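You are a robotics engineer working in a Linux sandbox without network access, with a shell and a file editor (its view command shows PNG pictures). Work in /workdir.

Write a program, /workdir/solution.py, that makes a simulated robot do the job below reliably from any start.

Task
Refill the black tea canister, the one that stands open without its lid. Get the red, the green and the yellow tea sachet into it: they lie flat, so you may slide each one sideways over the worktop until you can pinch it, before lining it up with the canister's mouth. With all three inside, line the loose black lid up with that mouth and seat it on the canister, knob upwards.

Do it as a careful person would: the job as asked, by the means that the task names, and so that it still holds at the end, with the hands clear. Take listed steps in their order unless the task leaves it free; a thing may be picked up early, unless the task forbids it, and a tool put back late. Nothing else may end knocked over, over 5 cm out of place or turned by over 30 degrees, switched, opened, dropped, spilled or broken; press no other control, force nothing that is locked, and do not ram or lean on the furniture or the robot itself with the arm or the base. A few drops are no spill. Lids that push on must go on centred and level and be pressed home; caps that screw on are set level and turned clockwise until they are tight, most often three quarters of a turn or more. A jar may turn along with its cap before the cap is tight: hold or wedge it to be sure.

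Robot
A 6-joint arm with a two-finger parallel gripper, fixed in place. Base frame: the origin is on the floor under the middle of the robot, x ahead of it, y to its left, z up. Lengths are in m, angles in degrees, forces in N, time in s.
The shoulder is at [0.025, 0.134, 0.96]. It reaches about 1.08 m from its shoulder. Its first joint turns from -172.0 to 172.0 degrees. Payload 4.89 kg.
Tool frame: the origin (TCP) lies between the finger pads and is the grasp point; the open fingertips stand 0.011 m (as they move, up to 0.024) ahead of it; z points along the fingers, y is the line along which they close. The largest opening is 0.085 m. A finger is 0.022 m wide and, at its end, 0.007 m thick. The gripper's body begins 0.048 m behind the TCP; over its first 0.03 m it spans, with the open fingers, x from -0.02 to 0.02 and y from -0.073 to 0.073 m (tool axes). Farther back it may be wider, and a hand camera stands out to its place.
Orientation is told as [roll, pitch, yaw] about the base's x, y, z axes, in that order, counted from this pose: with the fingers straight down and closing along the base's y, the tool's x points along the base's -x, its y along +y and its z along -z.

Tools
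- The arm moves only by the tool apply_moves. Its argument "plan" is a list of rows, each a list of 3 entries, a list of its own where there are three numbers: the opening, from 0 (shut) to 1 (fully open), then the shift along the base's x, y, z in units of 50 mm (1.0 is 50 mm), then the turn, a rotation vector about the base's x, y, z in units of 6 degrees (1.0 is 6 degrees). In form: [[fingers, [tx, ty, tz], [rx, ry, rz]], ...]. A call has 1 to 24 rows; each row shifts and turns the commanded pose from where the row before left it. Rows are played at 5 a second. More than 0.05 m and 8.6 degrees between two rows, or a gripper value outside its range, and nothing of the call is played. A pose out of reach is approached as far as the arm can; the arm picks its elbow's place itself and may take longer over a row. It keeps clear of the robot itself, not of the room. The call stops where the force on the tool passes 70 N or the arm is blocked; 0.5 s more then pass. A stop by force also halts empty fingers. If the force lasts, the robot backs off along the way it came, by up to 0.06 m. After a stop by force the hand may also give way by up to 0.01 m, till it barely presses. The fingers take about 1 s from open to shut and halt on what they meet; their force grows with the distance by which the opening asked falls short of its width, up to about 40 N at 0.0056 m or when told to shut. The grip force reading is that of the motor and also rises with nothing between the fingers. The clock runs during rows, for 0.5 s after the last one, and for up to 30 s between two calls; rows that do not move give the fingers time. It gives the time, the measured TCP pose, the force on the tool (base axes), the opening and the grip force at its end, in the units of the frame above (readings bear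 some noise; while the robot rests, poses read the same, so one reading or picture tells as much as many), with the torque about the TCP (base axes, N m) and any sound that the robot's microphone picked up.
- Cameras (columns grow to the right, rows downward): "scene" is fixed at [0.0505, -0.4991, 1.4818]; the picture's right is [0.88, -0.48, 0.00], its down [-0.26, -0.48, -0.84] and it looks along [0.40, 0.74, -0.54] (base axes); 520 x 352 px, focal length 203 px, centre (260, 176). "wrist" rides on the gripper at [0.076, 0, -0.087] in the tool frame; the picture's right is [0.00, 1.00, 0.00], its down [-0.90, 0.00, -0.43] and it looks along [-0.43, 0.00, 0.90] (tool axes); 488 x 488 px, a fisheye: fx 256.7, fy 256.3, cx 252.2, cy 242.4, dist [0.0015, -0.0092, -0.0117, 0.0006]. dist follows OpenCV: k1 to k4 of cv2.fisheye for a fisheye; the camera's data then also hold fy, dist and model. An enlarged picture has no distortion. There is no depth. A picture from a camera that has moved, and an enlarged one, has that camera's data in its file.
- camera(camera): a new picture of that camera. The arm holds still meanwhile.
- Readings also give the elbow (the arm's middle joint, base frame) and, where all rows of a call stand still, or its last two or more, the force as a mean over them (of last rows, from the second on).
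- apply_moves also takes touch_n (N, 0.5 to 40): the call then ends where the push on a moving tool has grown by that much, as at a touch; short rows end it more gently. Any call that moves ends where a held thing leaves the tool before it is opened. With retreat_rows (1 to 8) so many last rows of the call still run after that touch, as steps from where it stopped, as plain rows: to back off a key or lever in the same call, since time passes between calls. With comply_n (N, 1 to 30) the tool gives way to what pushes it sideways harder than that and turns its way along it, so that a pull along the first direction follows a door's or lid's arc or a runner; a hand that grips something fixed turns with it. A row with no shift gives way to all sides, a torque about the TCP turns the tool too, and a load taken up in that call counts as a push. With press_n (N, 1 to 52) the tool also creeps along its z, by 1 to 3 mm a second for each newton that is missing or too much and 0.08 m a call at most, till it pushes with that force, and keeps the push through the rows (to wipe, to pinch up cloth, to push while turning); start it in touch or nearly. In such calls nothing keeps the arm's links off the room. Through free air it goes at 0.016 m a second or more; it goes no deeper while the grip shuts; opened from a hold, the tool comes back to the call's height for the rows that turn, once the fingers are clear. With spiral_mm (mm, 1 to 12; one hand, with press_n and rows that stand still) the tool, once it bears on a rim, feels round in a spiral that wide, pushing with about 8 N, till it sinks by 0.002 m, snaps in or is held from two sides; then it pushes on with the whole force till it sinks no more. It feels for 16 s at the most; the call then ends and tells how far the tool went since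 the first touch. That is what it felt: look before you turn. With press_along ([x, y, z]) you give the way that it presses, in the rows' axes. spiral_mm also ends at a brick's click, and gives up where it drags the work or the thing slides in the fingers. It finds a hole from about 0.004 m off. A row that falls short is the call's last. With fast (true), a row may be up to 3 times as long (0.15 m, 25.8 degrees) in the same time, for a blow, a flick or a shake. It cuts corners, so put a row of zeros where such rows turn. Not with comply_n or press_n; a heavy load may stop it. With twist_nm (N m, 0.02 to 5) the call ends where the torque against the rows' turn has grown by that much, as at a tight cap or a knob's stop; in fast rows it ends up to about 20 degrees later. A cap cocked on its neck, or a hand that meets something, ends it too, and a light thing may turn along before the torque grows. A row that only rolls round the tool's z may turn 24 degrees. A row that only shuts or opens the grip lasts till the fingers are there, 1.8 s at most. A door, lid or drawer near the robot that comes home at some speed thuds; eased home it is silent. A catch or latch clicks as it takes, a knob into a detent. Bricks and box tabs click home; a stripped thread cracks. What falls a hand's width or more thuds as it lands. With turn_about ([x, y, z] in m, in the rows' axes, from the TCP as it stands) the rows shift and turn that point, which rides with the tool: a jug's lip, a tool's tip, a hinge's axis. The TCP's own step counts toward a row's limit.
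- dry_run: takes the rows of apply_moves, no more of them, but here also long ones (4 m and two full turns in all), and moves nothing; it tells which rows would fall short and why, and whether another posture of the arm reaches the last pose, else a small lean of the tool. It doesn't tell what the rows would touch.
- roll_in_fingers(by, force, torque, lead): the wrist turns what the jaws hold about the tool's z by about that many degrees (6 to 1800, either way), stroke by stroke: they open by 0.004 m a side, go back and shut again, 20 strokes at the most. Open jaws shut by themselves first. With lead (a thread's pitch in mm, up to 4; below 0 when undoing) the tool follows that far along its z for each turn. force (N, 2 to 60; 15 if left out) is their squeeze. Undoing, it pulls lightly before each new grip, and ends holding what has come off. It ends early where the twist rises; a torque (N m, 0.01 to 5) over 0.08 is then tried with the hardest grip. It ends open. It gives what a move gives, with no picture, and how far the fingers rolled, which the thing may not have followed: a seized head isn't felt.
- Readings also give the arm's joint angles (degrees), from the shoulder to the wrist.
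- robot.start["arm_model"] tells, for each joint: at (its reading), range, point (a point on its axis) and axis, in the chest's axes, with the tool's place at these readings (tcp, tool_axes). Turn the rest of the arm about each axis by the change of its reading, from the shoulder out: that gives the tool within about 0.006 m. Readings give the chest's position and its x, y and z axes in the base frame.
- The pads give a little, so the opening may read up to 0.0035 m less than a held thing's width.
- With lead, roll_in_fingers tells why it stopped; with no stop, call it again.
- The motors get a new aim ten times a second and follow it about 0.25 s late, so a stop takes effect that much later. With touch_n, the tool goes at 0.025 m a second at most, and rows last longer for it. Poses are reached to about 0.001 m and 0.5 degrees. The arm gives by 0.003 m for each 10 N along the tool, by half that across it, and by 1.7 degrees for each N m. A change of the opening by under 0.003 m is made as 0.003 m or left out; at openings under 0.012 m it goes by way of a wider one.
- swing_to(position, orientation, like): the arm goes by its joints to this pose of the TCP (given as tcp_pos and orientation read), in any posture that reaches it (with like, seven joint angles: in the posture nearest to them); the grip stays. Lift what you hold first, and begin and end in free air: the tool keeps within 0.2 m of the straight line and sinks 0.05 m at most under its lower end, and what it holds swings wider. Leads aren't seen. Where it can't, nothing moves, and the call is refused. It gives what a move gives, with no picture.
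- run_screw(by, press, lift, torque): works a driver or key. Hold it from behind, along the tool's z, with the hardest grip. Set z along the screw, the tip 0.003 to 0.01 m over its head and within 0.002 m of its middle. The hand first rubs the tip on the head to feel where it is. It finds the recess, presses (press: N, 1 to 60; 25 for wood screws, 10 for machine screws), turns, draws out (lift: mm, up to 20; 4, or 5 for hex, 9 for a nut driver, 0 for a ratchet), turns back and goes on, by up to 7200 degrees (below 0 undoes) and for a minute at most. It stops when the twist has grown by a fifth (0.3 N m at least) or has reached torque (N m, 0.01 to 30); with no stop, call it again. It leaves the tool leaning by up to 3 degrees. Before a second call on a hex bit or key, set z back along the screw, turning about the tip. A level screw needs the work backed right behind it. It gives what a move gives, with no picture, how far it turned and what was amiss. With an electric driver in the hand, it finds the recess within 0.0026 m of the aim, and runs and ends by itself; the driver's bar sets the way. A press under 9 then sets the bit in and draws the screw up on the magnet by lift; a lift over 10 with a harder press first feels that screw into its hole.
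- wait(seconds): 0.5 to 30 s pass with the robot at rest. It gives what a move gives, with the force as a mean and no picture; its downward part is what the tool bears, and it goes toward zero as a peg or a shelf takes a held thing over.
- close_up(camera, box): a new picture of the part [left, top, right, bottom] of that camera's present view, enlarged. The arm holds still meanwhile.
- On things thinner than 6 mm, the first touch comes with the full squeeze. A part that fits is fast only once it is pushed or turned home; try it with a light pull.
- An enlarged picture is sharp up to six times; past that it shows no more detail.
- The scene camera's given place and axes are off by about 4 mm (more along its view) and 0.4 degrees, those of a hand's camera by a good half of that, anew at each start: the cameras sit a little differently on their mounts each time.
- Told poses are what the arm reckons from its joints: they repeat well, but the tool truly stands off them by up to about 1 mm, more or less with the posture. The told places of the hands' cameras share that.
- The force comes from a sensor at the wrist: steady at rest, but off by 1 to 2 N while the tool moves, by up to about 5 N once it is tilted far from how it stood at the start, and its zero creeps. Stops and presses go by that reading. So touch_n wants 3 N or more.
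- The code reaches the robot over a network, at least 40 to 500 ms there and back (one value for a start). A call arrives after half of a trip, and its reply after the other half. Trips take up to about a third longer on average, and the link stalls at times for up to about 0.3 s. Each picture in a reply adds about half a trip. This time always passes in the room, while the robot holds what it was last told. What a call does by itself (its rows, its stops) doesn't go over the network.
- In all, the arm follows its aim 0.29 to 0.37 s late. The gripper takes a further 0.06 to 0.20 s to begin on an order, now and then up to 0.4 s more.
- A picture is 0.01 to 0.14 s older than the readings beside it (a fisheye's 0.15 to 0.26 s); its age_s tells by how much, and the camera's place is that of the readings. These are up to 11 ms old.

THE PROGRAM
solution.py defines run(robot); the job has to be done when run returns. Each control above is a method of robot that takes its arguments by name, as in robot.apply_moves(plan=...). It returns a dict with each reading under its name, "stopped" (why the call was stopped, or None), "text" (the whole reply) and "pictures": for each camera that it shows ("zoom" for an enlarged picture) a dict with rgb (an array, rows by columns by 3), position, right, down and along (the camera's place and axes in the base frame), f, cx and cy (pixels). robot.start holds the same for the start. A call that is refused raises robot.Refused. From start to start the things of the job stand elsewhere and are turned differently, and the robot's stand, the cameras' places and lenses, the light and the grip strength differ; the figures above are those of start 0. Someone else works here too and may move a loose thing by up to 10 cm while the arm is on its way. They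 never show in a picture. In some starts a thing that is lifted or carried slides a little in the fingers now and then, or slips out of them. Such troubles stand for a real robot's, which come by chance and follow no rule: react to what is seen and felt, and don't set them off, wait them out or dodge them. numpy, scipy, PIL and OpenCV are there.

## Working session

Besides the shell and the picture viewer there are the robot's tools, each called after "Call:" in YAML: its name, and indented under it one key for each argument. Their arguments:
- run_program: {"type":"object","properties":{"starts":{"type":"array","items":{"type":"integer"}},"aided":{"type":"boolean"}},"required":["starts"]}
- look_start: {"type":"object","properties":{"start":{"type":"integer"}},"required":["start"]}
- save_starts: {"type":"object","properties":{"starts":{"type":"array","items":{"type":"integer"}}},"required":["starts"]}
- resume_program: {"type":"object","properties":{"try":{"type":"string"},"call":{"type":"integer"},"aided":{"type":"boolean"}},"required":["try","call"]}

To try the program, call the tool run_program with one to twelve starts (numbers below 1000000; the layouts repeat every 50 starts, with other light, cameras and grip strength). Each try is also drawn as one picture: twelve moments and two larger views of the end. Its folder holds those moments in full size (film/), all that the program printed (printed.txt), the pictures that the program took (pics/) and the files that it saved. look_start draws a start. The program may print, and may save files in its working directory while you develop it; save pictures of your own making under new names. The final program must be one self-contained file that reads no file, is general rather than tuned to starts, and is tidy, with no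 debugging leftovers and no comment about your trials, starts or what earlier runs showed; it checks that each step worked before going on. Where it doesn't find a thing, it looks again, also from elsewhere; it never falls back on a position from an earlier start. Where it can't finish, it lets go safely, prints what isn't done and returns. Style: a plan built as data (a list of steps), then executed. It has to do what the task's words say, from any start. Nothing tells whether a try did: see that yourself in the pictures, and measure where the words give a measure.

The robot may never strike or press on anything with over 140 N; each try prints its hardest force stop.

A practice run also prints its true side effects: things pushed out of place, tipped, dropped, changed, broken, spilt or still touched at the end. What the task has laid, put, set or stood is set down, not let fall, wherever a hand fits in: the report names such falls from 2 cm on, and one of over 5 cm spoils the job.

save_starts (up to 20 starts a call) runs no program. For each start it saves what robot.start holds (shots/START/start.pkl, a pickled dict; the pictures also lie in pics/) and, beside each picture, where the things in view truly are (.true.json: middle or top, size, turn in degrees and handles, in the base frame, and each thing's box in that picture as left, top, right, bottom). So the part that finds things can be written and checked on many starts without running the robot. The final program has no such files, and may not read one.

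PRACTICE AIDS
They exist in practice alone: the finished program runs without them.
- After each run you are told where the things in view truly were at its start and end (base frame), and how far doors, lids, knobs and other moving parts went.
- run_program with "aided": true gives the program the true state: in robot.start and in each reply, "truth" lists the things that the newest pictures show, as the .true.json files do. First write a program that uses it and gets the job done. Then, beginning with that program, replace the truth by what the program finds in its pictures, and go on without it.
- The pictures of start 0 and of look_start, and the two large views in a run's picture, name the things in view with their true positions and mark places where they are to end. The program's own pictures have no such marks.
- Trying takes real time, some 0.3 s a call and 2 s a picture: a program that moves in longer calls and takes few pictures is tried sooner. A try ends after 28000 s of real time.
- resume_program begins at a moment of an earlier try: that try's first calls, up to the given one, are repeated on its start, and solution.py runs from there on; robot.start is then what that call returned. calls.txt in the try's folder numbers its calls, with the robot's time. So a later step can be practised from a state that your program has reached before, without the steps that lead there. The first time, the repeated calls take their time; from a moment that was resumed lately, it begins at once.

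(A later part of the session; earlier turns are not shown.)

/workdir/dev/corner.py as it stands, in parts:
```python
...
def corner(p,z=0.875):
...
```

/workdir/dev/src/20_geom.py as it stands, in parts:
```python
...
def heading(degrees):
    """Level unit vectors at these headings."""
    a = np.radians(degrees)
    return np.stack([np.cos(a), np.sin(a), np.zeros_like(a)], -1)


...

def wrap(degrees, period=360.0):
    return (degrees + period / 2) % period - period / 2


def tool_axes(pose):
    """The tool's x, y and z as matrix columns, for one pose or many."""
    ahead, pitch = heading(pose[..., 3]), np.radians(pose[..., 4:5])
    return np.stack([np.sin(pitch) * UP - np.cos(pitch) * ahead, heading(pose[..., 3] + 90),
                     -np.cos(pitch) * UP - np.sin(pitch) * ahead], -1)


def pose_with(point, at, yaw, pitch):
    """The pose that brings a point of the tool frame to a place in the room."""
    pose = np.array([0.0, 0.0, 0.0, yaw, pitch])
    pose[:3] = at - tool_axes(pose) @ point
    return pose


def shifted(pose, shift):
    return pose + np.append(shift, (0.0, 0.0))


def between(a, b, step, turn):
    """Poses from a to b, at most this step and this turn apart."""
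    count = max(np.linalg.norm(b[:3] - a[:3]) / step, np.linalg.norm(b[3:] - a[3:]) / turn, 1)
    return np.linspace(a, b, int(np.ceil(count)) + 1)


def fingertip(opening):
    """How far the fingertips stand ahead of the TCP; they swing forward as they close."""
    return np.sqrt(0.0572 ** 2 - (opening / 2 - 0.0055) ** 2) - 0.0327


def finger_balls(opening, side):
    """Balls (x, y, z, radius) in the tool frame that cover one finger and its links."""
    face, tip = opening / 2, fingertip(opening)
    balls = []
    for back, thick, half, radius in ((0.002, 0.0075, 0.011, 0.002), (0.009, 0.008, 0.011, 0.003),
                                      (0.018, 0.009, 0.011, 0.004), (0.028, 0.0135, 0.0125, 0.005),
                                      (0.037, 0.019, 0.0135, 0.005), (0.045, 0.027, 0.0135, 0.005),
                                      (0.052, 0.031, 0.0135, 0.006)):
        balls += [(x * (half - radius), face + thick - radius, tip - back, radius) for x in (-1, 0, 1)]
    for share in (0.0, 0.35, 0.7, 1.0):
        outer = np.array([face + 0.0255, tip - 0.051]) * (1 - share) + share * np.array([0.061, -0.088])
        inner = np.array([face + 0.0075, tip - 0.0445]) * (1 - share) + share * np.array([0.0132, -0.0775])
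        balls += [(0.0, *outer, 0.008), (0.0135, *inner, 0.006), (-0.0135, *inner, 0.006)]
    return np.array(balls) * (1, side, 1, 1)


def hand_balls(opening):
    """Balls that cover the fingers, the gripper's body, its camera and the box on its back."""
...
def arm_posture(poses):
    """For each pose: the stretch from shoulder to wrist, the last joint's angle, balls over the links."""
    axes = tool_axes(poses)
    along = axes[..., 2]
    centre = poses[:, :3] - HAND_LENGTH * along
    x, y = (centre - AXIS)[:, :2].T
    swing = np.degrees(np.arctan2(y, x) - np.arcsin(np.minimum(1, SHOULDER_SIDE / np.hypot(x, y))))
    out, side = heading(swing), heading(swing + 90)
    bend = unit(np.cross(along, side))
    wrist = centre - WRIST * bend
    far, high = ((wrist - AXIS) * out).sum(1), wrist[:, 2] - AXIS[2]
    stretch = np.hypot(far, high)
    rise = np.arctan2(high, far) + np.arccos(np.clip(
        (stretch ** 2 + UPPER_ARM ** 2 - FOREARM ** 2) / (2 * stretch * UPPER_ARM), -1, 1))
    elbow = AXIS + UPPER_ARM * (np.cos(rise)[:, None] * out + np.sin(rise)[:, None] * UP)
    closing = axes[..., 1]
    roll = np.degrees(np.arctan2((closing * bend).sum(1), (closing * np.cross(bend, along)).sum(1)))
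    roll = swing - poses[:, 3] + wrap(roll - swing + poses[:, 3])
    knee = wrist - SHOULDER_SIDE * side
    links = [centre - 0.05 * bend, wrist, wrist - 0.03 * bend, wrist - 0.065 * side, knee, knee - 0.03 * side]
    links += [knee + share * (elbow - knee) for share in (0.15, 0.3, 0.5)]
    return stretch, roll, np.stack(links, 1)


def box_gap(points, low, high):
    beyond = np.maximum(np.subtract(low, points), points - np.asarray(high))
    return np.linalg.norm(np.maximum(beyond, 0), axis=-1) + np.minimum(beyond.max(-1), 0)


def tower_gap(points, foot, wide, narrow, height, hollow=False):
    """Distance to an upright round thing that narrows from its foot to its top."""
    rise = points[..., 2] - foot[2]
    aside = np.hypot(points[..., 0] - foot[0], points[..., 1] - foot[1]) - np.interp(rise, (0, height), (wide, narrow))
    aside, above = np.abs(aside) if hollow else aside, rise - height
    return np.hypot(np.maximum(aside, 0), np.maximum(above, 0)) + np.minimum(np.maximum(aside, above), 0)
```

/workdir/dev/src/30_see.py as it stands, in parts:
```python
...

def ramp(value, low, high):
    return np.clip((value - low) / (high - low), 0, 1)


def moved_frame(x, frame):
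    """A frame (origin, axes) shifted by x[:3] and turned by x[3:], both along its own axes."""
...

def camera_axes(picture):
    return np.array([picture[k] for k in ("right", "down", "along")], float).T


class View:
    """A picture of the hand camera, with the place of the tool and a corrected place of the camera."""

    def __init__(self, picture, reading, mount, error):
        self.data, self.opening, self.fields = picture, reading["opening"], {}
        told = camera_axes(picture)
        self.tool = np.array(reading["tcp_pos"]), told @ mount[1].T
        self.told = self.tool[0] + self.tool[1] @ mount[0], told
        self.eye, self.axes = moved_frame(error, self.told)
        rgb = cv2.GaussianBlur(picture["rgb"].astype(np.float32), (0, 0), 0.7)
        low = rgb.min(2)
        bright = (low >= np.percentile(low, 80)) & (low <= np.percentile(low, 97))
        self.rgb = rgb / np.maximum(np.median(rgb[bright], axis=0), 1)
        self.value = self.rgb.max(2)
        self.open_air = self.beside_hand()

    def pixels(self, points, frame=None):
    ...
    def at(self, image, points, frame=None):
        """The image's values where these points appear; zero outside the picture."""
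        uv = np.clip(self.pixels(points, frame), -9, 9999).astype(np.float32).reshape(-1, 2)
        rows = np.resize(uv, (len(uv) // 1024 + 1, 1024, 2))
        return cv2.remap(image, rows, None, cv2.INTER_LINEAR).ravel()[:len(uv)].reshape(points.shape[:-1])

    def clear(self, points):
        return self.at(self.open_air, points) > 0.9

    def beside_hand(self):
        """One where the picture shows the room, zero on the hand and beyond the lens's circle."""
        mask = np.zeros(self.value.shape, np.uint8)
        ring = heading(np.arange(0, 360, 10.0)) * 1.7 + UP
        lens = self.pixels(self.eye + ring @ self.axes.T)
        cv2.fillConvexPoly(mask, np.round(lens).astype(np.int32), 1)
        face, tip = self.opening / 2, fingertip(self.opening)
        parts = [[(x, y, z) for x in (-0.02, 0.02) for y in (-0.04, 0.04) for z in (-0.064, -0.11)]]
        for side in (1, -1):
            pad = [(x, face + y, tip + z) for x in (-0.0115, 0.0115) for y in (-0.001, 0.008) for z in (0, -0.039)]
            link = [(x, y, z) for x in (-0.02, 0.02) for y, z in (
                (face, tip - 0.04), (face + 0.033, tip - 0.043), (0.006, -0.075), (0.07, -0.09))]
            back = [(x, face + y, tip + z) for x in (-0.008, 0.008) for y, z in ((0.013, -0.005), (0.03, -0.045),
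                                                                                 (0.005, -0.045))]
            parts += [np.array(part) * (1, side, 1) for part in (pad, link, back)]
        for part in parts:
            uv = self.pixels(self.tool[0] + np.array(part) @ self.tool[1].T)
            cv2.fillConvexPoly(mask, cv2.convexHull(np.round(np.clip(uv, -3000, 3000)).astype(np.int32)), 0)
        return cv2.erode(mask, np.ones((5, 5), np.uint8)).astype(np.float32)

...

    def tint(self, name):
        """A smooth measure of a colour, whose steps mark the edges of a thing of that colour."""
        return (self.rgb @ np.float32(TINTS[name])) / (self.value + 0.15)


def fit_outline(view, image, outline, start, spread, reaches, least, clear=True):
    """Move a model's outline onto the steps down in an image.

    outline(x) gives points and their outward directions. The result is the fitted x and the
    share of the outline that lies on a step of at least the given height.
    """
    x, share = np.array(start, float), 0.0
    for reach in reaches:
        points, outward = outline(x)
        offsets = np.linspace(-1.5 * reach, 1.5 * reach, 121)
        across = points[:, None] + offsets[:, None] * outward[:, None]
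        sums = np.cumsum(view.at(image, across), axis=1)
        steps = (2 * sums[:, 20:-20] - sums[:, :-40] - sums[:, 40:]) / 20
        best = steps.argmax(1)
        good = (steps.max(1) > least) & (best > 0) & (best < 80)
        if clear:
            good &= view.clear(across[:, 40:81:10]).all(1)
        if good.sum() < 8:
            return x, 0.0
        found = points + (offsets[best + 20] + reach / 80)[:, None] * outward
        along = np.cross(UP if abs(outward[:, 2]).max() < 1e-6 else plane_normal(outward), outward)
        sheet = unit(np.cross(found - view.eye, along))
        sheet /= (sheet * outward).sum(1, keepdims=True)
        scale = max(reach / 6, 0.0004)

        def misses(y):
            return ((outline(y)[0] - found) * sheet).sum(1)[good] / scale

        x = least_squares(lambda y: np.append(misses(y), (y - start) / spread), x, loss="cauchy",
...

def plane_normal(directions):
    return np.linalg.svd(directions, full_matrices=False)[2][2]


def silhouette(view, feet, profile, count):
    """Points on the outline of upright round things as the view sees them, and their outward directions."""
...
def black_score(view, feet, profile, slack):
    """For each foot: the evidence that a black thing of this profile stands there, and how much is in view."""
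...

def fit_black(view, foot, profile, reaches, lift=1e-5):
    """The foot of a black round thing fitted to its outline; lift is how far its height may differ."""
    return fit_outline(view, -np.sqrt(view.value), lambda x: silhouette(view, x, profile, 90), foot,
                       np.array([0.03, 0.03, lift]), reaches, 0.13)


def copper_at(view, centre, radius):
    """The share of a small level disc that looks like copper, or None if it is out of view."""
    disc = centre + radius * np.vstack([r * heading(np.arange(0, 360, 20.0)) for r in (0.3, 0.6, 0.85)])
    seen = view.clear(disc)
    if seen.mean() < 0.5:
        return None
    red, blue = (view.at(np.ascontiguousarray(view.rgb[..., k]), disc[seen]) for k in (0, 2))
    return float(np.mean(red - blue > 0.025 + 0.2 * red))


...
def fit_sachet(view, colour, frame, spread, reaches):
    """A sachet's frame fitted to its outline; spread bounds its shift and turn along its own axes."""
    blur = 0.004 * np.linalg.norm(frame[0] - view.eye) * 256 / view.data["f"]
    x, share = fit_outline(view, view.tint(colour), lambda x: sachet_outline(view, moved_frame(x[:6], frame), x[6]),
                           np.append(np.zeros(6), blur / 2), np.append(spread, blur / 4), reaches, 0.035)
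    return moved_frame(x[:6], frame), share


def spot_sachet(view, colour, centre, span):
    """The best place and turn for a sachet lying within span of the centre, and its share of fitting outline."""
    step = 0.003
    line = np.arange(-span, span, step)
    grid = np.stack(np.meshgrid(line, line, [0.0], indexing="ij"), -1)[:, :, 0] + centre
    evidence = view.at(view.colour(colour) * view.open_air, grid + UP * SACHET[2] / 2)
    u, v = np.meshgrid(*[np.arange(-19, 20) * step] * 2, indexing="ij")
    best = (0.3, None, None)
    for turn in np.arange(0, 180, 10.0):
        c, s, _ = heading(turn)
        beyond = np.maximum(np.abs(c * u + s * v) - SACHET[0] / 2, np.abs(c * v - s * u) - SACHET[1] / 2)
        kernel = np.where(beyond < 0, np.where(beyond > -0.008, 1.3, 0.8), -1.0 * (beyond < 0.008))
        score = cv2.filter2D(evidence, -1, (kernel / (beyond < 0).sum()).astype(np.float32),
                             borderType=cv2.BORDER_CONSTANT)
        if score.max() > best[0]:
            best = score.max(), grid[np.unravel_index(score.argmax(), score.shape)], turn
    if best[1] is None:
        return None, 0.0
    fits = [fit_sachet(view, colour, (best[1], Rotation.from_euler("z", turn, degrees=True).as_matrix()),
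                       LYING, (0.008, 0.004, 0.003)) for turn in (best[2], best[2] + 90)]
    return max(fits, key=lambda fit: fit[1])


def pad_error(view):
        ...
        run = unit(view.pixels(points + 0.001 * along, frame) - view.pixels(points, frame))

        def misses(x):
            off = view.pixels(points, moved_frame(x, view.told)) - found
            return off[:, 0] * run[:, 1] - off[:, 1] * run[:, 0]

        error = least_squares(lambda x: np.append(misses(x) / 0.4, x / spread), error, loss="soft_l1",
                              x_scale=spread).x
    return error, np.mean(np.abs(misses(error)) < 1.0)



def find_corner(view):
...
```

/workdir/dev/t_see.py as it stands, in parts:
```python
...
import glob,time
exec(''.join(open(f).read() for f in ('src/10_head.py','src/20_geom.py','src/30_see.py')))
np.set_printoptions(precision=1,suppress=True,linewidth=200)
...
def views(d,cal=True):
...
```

```bash
cd /workdir/dev; cat > src/10_head.py <<'E'
"""Refill the open tea canister with the three sachets and seat its lid.

A pose is [x, y, z, yaw, pitch] in metres and degrees: the fingers always close along a level
line. With a positive pitch the hand leans back so that its camera rides on top.
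"""
from collections import namedtuple
from itertools import product

import cv2
import numpy as np
from scipy.optimize import least_squares
from scipy.spatial.transform import Rotation

# Sizes of the things (m).
SACHET = np.array([0.062, 0.072, 0.005])
RIM, CANISTER_HEIGHT = 0.057, 0.145
LID_RADIUS, LID_PLUG, LID_DOME, LID_HEIGHT = 0.059, 0.008, 0.021, 0.048
KNOB_RADIUS, KNOB_HEIGHT = 0.019, 0.0415
SEATED = CANISTER_HEIGHT - LID_PLUG
# The rings (radius, height) that make up a black thing's outline.
PROFILES = {"canister": ((0.0685, 0.015), (RIM, CANISTER_HEIGHT)),
            "lid": ((LID_RADIUS, 0.0105),),
            "kettle": ((0.088, 0.02), (0.062, 0.21))}
# The cones (foot radius, top radius, height) that the arm keeps out of.
KEEP_OUT = {"canister": ((0.076, 0.063, 0.151),),
            "closed": ((0.08, 0.068, 0.165), (0.03, 0.03, 0.195)),
            "lid": ((0.063, 0.062, 0.023), (0.025, 0.025, 0.054)),
            "kettle": ((0.118, 0.1, 0.25),)}

# Colours: hue, its spread and the least chroma; and the mix of red, green and blue that shows each best.
HUES = {"red": (350, 20, 0.05), "green": (115, 40, 0.05), "yellow": (44, 14, 0.16)}
TINTS = {"red": (1, -1, 0), "green": (-0.7, 1, -0.3), "yellow": (0.5, 0.5, -1)}

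# The fitted kitchen. Boxes (low, high) are in (depth, right, up) from the worktop's inner corner.
TOP, EDGE_DROP = 0.91, 0.035
FITTINGS = (((0.595, -2.0, 0.0), (2.0, 2.0, 3.0)),  # wall
            ((0.275, -0.165, 1.345), (2.0, 2.0, 3.0)),  # wall cupboard
            ((0.070, -2.0, 0.0), (2.0, -0.338, TOP + 0.014)),  # sink
            ((0.30, -0.70, 0.0), (2.0, -0.50, 1.35)))  # tap
WORK_AREA = ((0.0, -0.45, 0.0), (0.58, 0.5, 3.0))
SAFE_GROUND = ((0.06, -0.28, 0.0), (0.58, 0.22, 3.0))  # what slips from the hand here stays on the worktop
# Places (depth, right, up, yaw, pitch) for the camera, and places (depth, right) to turn the hand at.
OVERVIEW, PLAIN_SPOT = (-0.2, -0.2, 1.36, -25, 0), (-0.16, 0.08, 1.12, -90, 0)
SURVEY_SPOTS = ((0.0, 0.14, 1.30, 15, -15), (0.10, -0.08, 1.30, -5, -10), (0.08, -0.36, 1.30, -40, -15))
SEARCH_SPOTS = ((0.28, -0.05, 1.25, -170, 30), (0.34, -0.30, 1.27, -150, 30), (0.16, 0.10, 1.27, -175, 35))
HUBS = ((0.12, -0.2), (0.08, -0.1), (0.04, 0.0), (-0.06, 0.06), (-0.05, -0.2))

# The arm and the hand.
AXIS, SHOULDER_SIDE, UPPER_ARM, FOREARM = np.array([0.06, 0.0, 0.96]), 0.1335, 0.425, 0.392
WRIST, HAND_LENGTH, LINK_RADIUS, REACH, ROLL_LIMIT = 0.0997, 0.242, 0.05, 0.803, 169
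WIDEST, PAD_HALF, PADS_IN_PICTURE = 0.085, 0.011, [132, 190, 372, 430]
TRAVEL = TOP + CANISTER_HEIGHT + 0.065
UP = np.array([0.0, 0.0, 1.0])
NO_LOAD = np.zeros((0, 4))

Way = namedtuple("Way", "key cost poses opening load")


class Setback(Exception):
    """A step did not work out; the message tells what was seen or felt."""


E
python3 - <<'E'
s=open('src/20_geom.py').read()
s=s.replace('''def wrap(degrees''','''def bearing(v):
    return np.degrees(np.arctan2(v[..., 1], v[..., 0]))


def ramp(value, low, high):
    return np.clip((value - low) / (high - low), 0, 1)


def wrap(degrees''')
s=s.replace('''def between(a, b''','''def raised(pose, height, slant=0):
    """The pose lifted to at least this height: straight up or, with slant, back along the fingers."""
    rise = max(height - pose[2], 0)
    return shifted(pose, rise * (UP + slant * np.tan(np.radians(pose[4])) * heading(pose[3])))


def near(a, b):
    return np.linalg.norm(a[:3] - b[:3]) < 0.012 and np.abs(a[3:] - b[3:]).max() < 8


def between(a, b''')
s=s.replace('''def finger_balls(''','''def finger_drop(opening, pitch):
    """How far the lowest corner of the fingers lies under the TCP."""
    return fingertip(opening) * np.cos(np.radians(pitch)) + PAD_HALF * abs(np.sin(np.radians(pitch)))


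def fingers_on(point, opening, yaw, pitch):
    """The pose whose fingers stand on a level surface, their lowest part about this point."""
    pose = pose_with((-0.008 * np.clip(pitch / 20, -1, 1), 0, fingertip(opening) - 0.002), point, yaw, pitch)
    pose[2] = point[2] + finger_drop(opening, pitch)
    return pose


def finger_balls(''')
s=s.replace('''    x, y = (centre - AXIS)[:, :2].T
    swing = np.degrees(np.arctan2(y, x) - np.arcsin(np.minimum(1, SHOULDER_SIDE / np.hypot(x, y))))
''','''    span = np.linalg.norm((centre - AXIS)[:, :2], axis=1)
    swing = bearing(centre - AXIS) - np.degrees(np.arcsin(np.minimum(1, SHOULDER_SIDE / span)))
''')
s=s.replace("def tower_gap(","def cone_gap(")
s=s.rstrip()+'''


def placed(balls, poses):
    """The centres of balls of the tool frame in the room, for many poses."""
    return poses[:, None, :3] + balls[:, :3] @ tool_axes(poses).transpose(0, 2, 1)


'''
open('src/20_geom.py','w').write(s)
s=open('src/30_see.py').read()
s=s.replace('''def ramp(value, low, high):
    return np.clip((value - low) / (high - low), 0, 1)


''','')
s=s.replace('''        self.open_air = self.beside_hand()
''','''        self.open_air = self.lens_circle()
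        for part in hand_parts(reading["opening"]):
            self.hide(part)
''').replace('self.data, self.opening, self.fields = picture, reading["opening"], {}','self.data, self.opening = picture, reading["opening"]')
a=s.index('    def beside_hand'); b=s.index('    def tint(')
s=s[:a]+'''    def lens_circle(self):
        mask = np.zeros(self.value.shape, np.float32)
        ring = self.eye + (1.65 * heading(np.arange(0, 360, 10.0)) + UP) @ self.axes.T
        return cv2.fillConvexPoly(mask, np.round(self.pixels(ring)).astype(np.int32), 1)

    def hide(self, part):
        """Leave out what lies behind these points of the tool frame."""
        uv = np.clip(self.pixels(self.tool[0] + part @ self.tool[1].T), -3000, 3000)
        hull = cv2.convexHull(np.round(uv).astype(np.int32))
        cv2.fillConvexPoly(self.open_air, hull, 0)
        cv2.polylines(self.open_air, [hull], True, 0, 5)

    def colour(self, name):
        """From zero to one: how surely each pixel has this colour, even if glare has paled it."""
        hue = cv2.cvtColor(self.rgb, cv2.COLOR_RGB2HSV)[..., 0]
        chroma = (self.value - self.rgb.min(2)) / (self.value + 0.15)
        middle, spread, least = HUES[name]
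        return np.float32(ramp(np.abs(wrap(hue - middle)), spread + 3, spread - 3) * ramp(chroma, least, 1.8 * least)
                          * ramp(self.value, 0.08, 0.14) * self.open_air)

'''+s[b:]
s=s.replace('''class View:''','''def hand_parts(opening):
    """The corners, in the tool frame, of the parts of the hand that its camera sees."""
    face, tip = opening / 2, fingertip(opening)
    body = [(x, y, z) for x in (-0.02, 0.02) for y in (-0.04, 0.04) for z in (-0.064, -0.11)]
    pad = [(x, face + y, tip + z) for x in (-0.0115, 0.0115) for y in (-0.001, 0.008) for z in (0, -0.039)]
    back = [(x, face + y, tip + z) for x in (-0.008, 0.008)
            for y, z in ((0.013, -0.005), (0.03, -0.045), (0.005, -0.045))]
    link = [(x, y, z) for x in (-0.02, 0.02)
            for y, z in ((face, tip - 0.04), (face + 0.033, tip - 0.043), (0.006, -0.075), (0.07, -0.09))]
    return [np.array(body)] + [np.array(part) * (1, side, 1) for part in (pad, back, link) for side in (1, -1)]


class View:''')
s=s.replace("view.at(view.colour(colour) * view.open_air, grid","view.at(view.colour(colour), grid")
s=s.replace('''    step = 0.003
    line = np.arange(-span, span, step)
    grid = np.stack(np.meshgrid(line, line, [0.0], indexing="ij"), -1)[:, :, 0] + centre
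''','''    step = 0.003
    grid = level_grid(centre, span, step)
''')
s=s.replace('''def camera_axes(''','''def level_grid(centre, span, step):
    line = np.arange(-span, span, step)
    return centre + np.stack(np.meshgrid(line, line, [0.0], indexing="ij"), -1)[:, :, 0]


def camera_axes(''')
s=s.replace('''    fits = [fit_sachet(view, colour, (best[1], Rotation.from_euler("z", turn, degrees=True).as_matrix()),
                       LYING, (0.008, 0.004, 0.003)) for turn in (best[2], best[2] + 90)]
    return max(fits, key=lambda fit: fit[1])
''','''    frames = [(best[1], Rotation.from_euler("z", best[2] + k, degrees=True).as_matrix()) for k in (0, 90)]
    return max((fit_lying(view, colour, frame) for frame in frames), key=lambda fit: fit[1])
''')
s=s.replace('''def spot_sachet(''','''def fit_lying(view, colour, frame):
    return fit_sachet(view, colour, frame, (0.02, 0.02, 1e-5, 1e-5, 1e-5, 0.3), (0.008, 0.004, 0.003))


def spot_sachet(''')
s=s.replace('''def fit_black(view''','''def has_left(view, foot, profile):
    """Whether the view shows bare worktop where a black thing should be."""
    points, outward = silhouette(view, foot, profile, 60)
    inside = points - 0.012 * outward
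    bright = view.clear(inside) & (view.at(view.rgb.min(2), inside) > 0.4)
    return bright.sum() >= 7


def fit_black(view''')
s=s.replace("least, clear=True):","least):").replace('''        good = (steps.max(1) > least) & (best > 0) & (best < 80)
        if clear:
            good &= view.clear(across[:, 40:81:10]).all(1)
''','''        good = (steps.max(1) > least) & (best > 0) & (best < 80) & view.clear(across[:, 40:81:10]).all(1)
''')
s=s.replace("along = np.cross(UP if abs(outward[:, 2]).max() < 1e-6 else plane_normal(outward), outward)","along = np.cross(np.linalg.svd(outward, full_matrices=False)[2][2], outward)")
s=s.replace('''def plane_normal(directions):
    return np.linalg.svd(directions, full_matrices=False)[2][2]


''','')
s=s.replace('''    """The share of a small level disc that looks like copper, or None if it is out of view."""
    disc = centre + radius * np.vstack([r * heading(np.arange(0, 360, 20.0)) for r in (0.3, 0.6, 0.85)])
    seen = view.clear(disc)
    if seen.mean() < 0.5:
        return None
    red, blue = (view.at(np.ascontiguousarray(view.rgb[..., k]), disc[seen]) for k in (0, 2))
    return float(np.mean(red - blue > 0.025 + 0.2 * red))
''','''    """The share of a small level disc that is seen to look like copper."""
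    disc = centre + radius * np.vstack([r * heading(np.arange(0, 360, 20.0)) for r in (0.3, 0.6, 0.85)])
    red, blue = (view.at(np.ascontiguousarray(view.rgb[..., k]), disc) for k in (0, 2))
    return np.mean(view.clear(disc) & (red - blue > 0.025 + 0.2 * red))
''')
s=s.replace("    return error, np.mean(np.abs(misses(error)) < 1.0)\n\n\ndef","    return error, np.mean(np.abs(misses(error)) < 1.0)\n\n\ndef")
s=s.rstrip()+'\n\n\n'
open('src/30_see.py','w').write(s)
E
cat > src/40_arm.py <<'E'
# ---------------------------------------------------------------- the arm's controls

class Arm:
    """The robot's controls in terms of poses, with its latest reading."""

    def __init__(self, robot):
        self.robot, self.reading, self.grip = robot, robot.start, WIDEST
        picture = robot.start["pictures"]["wrist"]
        self.mount = (picture["position"] - self.pose[:3]) @ self.axes, self.axes.T @ camera_axes(picture)
        self.error = np.zeros(6)
        self.first_view = View(picture, self.reading, self.mount, self.error)

    @property
    def axes(self):
        return Rotation.from_euler("xyz", self.reading["orientation"], degrees=True).as_matrix() * (-1, 1, -1)

    @property
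    def pose(self):
        """The measured pose; its yaw counts whole turns of the last joint."""
        x, y, z = self.axes.T
        pose = np.append(self.reading["tcp_pos"], (bearing(y) - 90, np.degrees(np.arctan2(x[2], -z[2]))))
        pose[3] += 360 * np.round((arm_posture(pose[None])[1][0] - self.reading["joint angles"][-1]) / 360)
        return pose

    @property
    def opening(self):
        return self.reading["opening"]

    def row(self, shift=(0, 0, 0), turn=(0, 0, 0)):
        return [float(self.grip / WIDEST), [float(s) / 0.05 for s in shift], [float(t) / 6 for t in turn]]

    def play(self, rows, **options):
        """Play the rows; the result is why the arm stopped short, or None."""
        for first in range(0, len(rows), 24):
            try:
                self.reading = self.robot.apply_moves(plan=rows[first:first + 24], **options)
            except self.robot.Refused as refusal:
                raise Setback(f"a move was refused: {refusal}") from None
            if self.reading["stopped"]:
                return self.reading["stopped"]
        return None

    def move(self, *goals, step=0.04, **options):
        """Follow straight lines through the goals; the result is why the arm stopped short, or None."""
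        here, axes, rows = self.pose, self.axes, []
        for goal in goals:
            for pose in between(here, goal, step, 7.0)[1:]:
                turn = Rotation.from_matrix(tool_axes(pose) @ axes.T).as_rotvec(degrees=True)
                rows.append(self.row(pose[:3] - here[:3], turn))
                here, axes = pose, tool_axes(pose)
            rows.append(self.row())
        return self.play(rows + [self.row()], **options)

    def go(self, *goals, **options):
        """Move, and insist on arriving."""
        stopped = self.move(*goals, **options)
        if stopped or not near(self.pose, goals[-1]):
            raise Setback(f"the arm did not arrive: {stopped or 'it fell short'}")

    def touch(self, goal, force=4):
        """Go gently towards a goal until something is felt."""
        if not self.move(goal, step=0.004, touch_n=force):
            raise Setback("nothing was felt where a touch was due")

    def press(self, force, **options):
        return self.play([self.row()] * 10, press_n=force, press_along=[0, 0, -1], **options)

    def set_grip(self, opening):
        if abs(opening - self.grip) > 0.001:
            self.grip = opening
            self.play([self.row()] * 5)

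    def view(self, box=None):
        reply = self.robot.close_up(camera="wrist", box=box) if box else self.robot.camera(camera="wrist")
        return View(reply["pictures"]["zoom" if box else "wrist"], self.reading, self.mount, self.error)


E
cat > src/50_room.py <<'E'
# ---------------------------------------------------------------- what is known of the room

class Room:
    """The kitchen's frame, the feet of the black things and the frames of the lying sachets."""

    def __init__(self):
        self.kitchen, self.feet, self.sachets = None, {}, {}

    def local(self, points):
        return (points - self.kitchen[0]) @ self.kitchen[1]

    def place(self, depth, right, up):
        return self.kitchen[0] + self.kitchen[1] @ (depth, right, up)

    def exposure(self, points):
        """How far these points stray at most from where a falling thing would stay on the worktop."""
        return max(box_gap(self.local(points), *SAFE_GROUND).max(), 0)

    def gap(self, points, skip=None):
        """Each point's distance from everything but the thing to skip."""
        local = self.local(points)
        gaps = [box_gap(local, *box) for box in FITTINGS]
        gaps += [cone_gap(points, foot, *cone) for name, foot in self.feet.items() if name != skip
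                 for cone in KEEP_OUT[name.split()[0]]]
        gaps += [box_gap((points - origin) @ axes, -SACHET / 2, SACHET / 2) - 0.002
                 for colour, (origin, axes) in self.sachets.items() if colour != skip]
        return np.min(gaps, 0)

    def spare(self, poses, opening, load, skip):
        """For each pose, the least room left: to things, to the arm's full stretch, to its last joint's stop."""
        stretch, roll, links = arm_posture(poses)
        balls = np.vstack([hand_balls(opening), load])
        radii = np.append(balls[:, 3], np.full(links.shape[1], LINK_RADIUS))
        gaps = self.gap(np.hstack([placed(balls, poses), links]), skip) - radii
        return np.min([gaps.min(1), (REACH - stretch) / 2, (ROLL_LIMIT - np.abs(roll)) / 500], 0)

    def cheapest(self, ways, skip=None, taken=None, least=0.0):
        """The cheapest way that is clear, or None. Tight ways cost more, the way already taken costs less."""
        best, lowest = None, np.inf
        priced = [(way.cost - (1.5 if taken and way.key == taken.key else 0), way) for way in ways]
        for cost, way in sorted(priced, key=lambda pair: pair[0]):
            if cost >= lowest:
                break
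            poses = np.vstack([between(a, b, 0.02, 10) for a, b in zip(way.poses, way.poses[1:])])
            spare = self.spare(poses, way.opening, way.load, skip).min()
            cost += 1.2 * ramp(spare, 0.012, 0.0) + 100 * max(-spare, 0)
            if spare >= least and cost < lowest:
                best, lowest = way, cost
        return best

    def route(self, start, goal, opening, load):
        """Poses that lead up from the start and over to the goal: directly, or turning the hand at a hub."""
        ways = []
        for slant in (0, 1):
            up = raised(start, TRAVEL, slant)
            routes = [[up, goal]]
            for spot in HUBS:
                hub = self.place(*spot, max(min(up[2], goal[2]), TRAVEL))
                routes.append([up, np.append(hub, up[3:]), np.append(hub, goal[3:]), goal])
            for poses in routes:
                places = np.array([start] + poses)[:, :3]
                cost = np.linalg.norm(np.diff(places, axis=0), axis=1).sum() + 0.2 * len(poses)
                ways.append(Way(None, cost + (10 * self.exposure(places[1:]) if len(load) else 0),
                                [start] + poses, opening, load))
        way = self.cheapest(ways, least=min(self.spare(np.array([start, goal]), opening, load, None).min(), 0) - 0.003)
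        if way is None:
            raise Setback("there is no clear route for the arm")
        return way.poses[1:]

    def search_black(self, views, kind, centre, span, ignore=None):
        """The foot of the likeliest black thing of this kind around the centre, clear of the known ones."""
        feet = level_grid(centre * (1, 1, 0) + TOP * UP, span, 0.008).reshape(-1, 3)
        free = box_gap(self.local(feet), *WORK_AREA) < 0
        for name, foot in self.feet.items():
            if name != ignore:
                free &= np.linalg.norm((feet - foot)[:, :2], axis=1) > (0.13 if name == "kettle" else 0.105)
        feet = feet[free]
        if len(feet) == 0:
            return None
        evidence, seen = np.array([black_score(view, feet, PROFILES[kind], 0.008) for view in views]).transpose(1, 0, 2)
        score = evidence.sum(0) / (seen.sum(0) + 0.3)
        best = score.argmax()
        if score[best] < (0.52 if kind == "lid" else 0.45):
            return None
        foot, share = fit_black(views[evidence[:, best].argmax()], feet[best], PROFILES[kind], (0.012, 0.005))
        return foot if share > 0.4 else feet[best]

    def take_stock(self, views):
        """Find the kettle, the canisters and the lid anew; the open canister has no knob on it."""
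        self.feet, middle = {}, self.place(0.28, 0.0, TOP)
        for name, kind in (("kettle", "kettle"), ("closed 1", "canister"), ("closed 2", "canister"),
                           ("closed 3", "canister"), ("lid", "lid")):
            foot = self.search_black(views, kind, middle, 0.55)
            if foot is not None:
                self.feet[name] = foot
        knobs = {name: max(copper_at(view, foot + (SEATED + KNOB_HEIGHT) * UP, KNOB_RADIUS) for view in views)
                 for name, foot in self.feet.items() if name.startswith("closed")}
        if knobs and min(knobs.values()) < 0.15:
            self.feet["canister"] = self.feet.pop(min(knobs, key=knobs.get))

    def track(self, view):
        """Follow the canister and the lid if someone has moved them."""
        for name in ("canister", "lid"):
            if name in self.feet and has_left(view, self.feet[name], PROFILES[name]):
                foot = self.search_black([view], name, self.feet[name], 0.13, ignore=name)
                if foot is None:
                    raise Setback(f"the {name} is no longer where it was")
                self.feet[name] = foot


E
```

```text
(no output)
```

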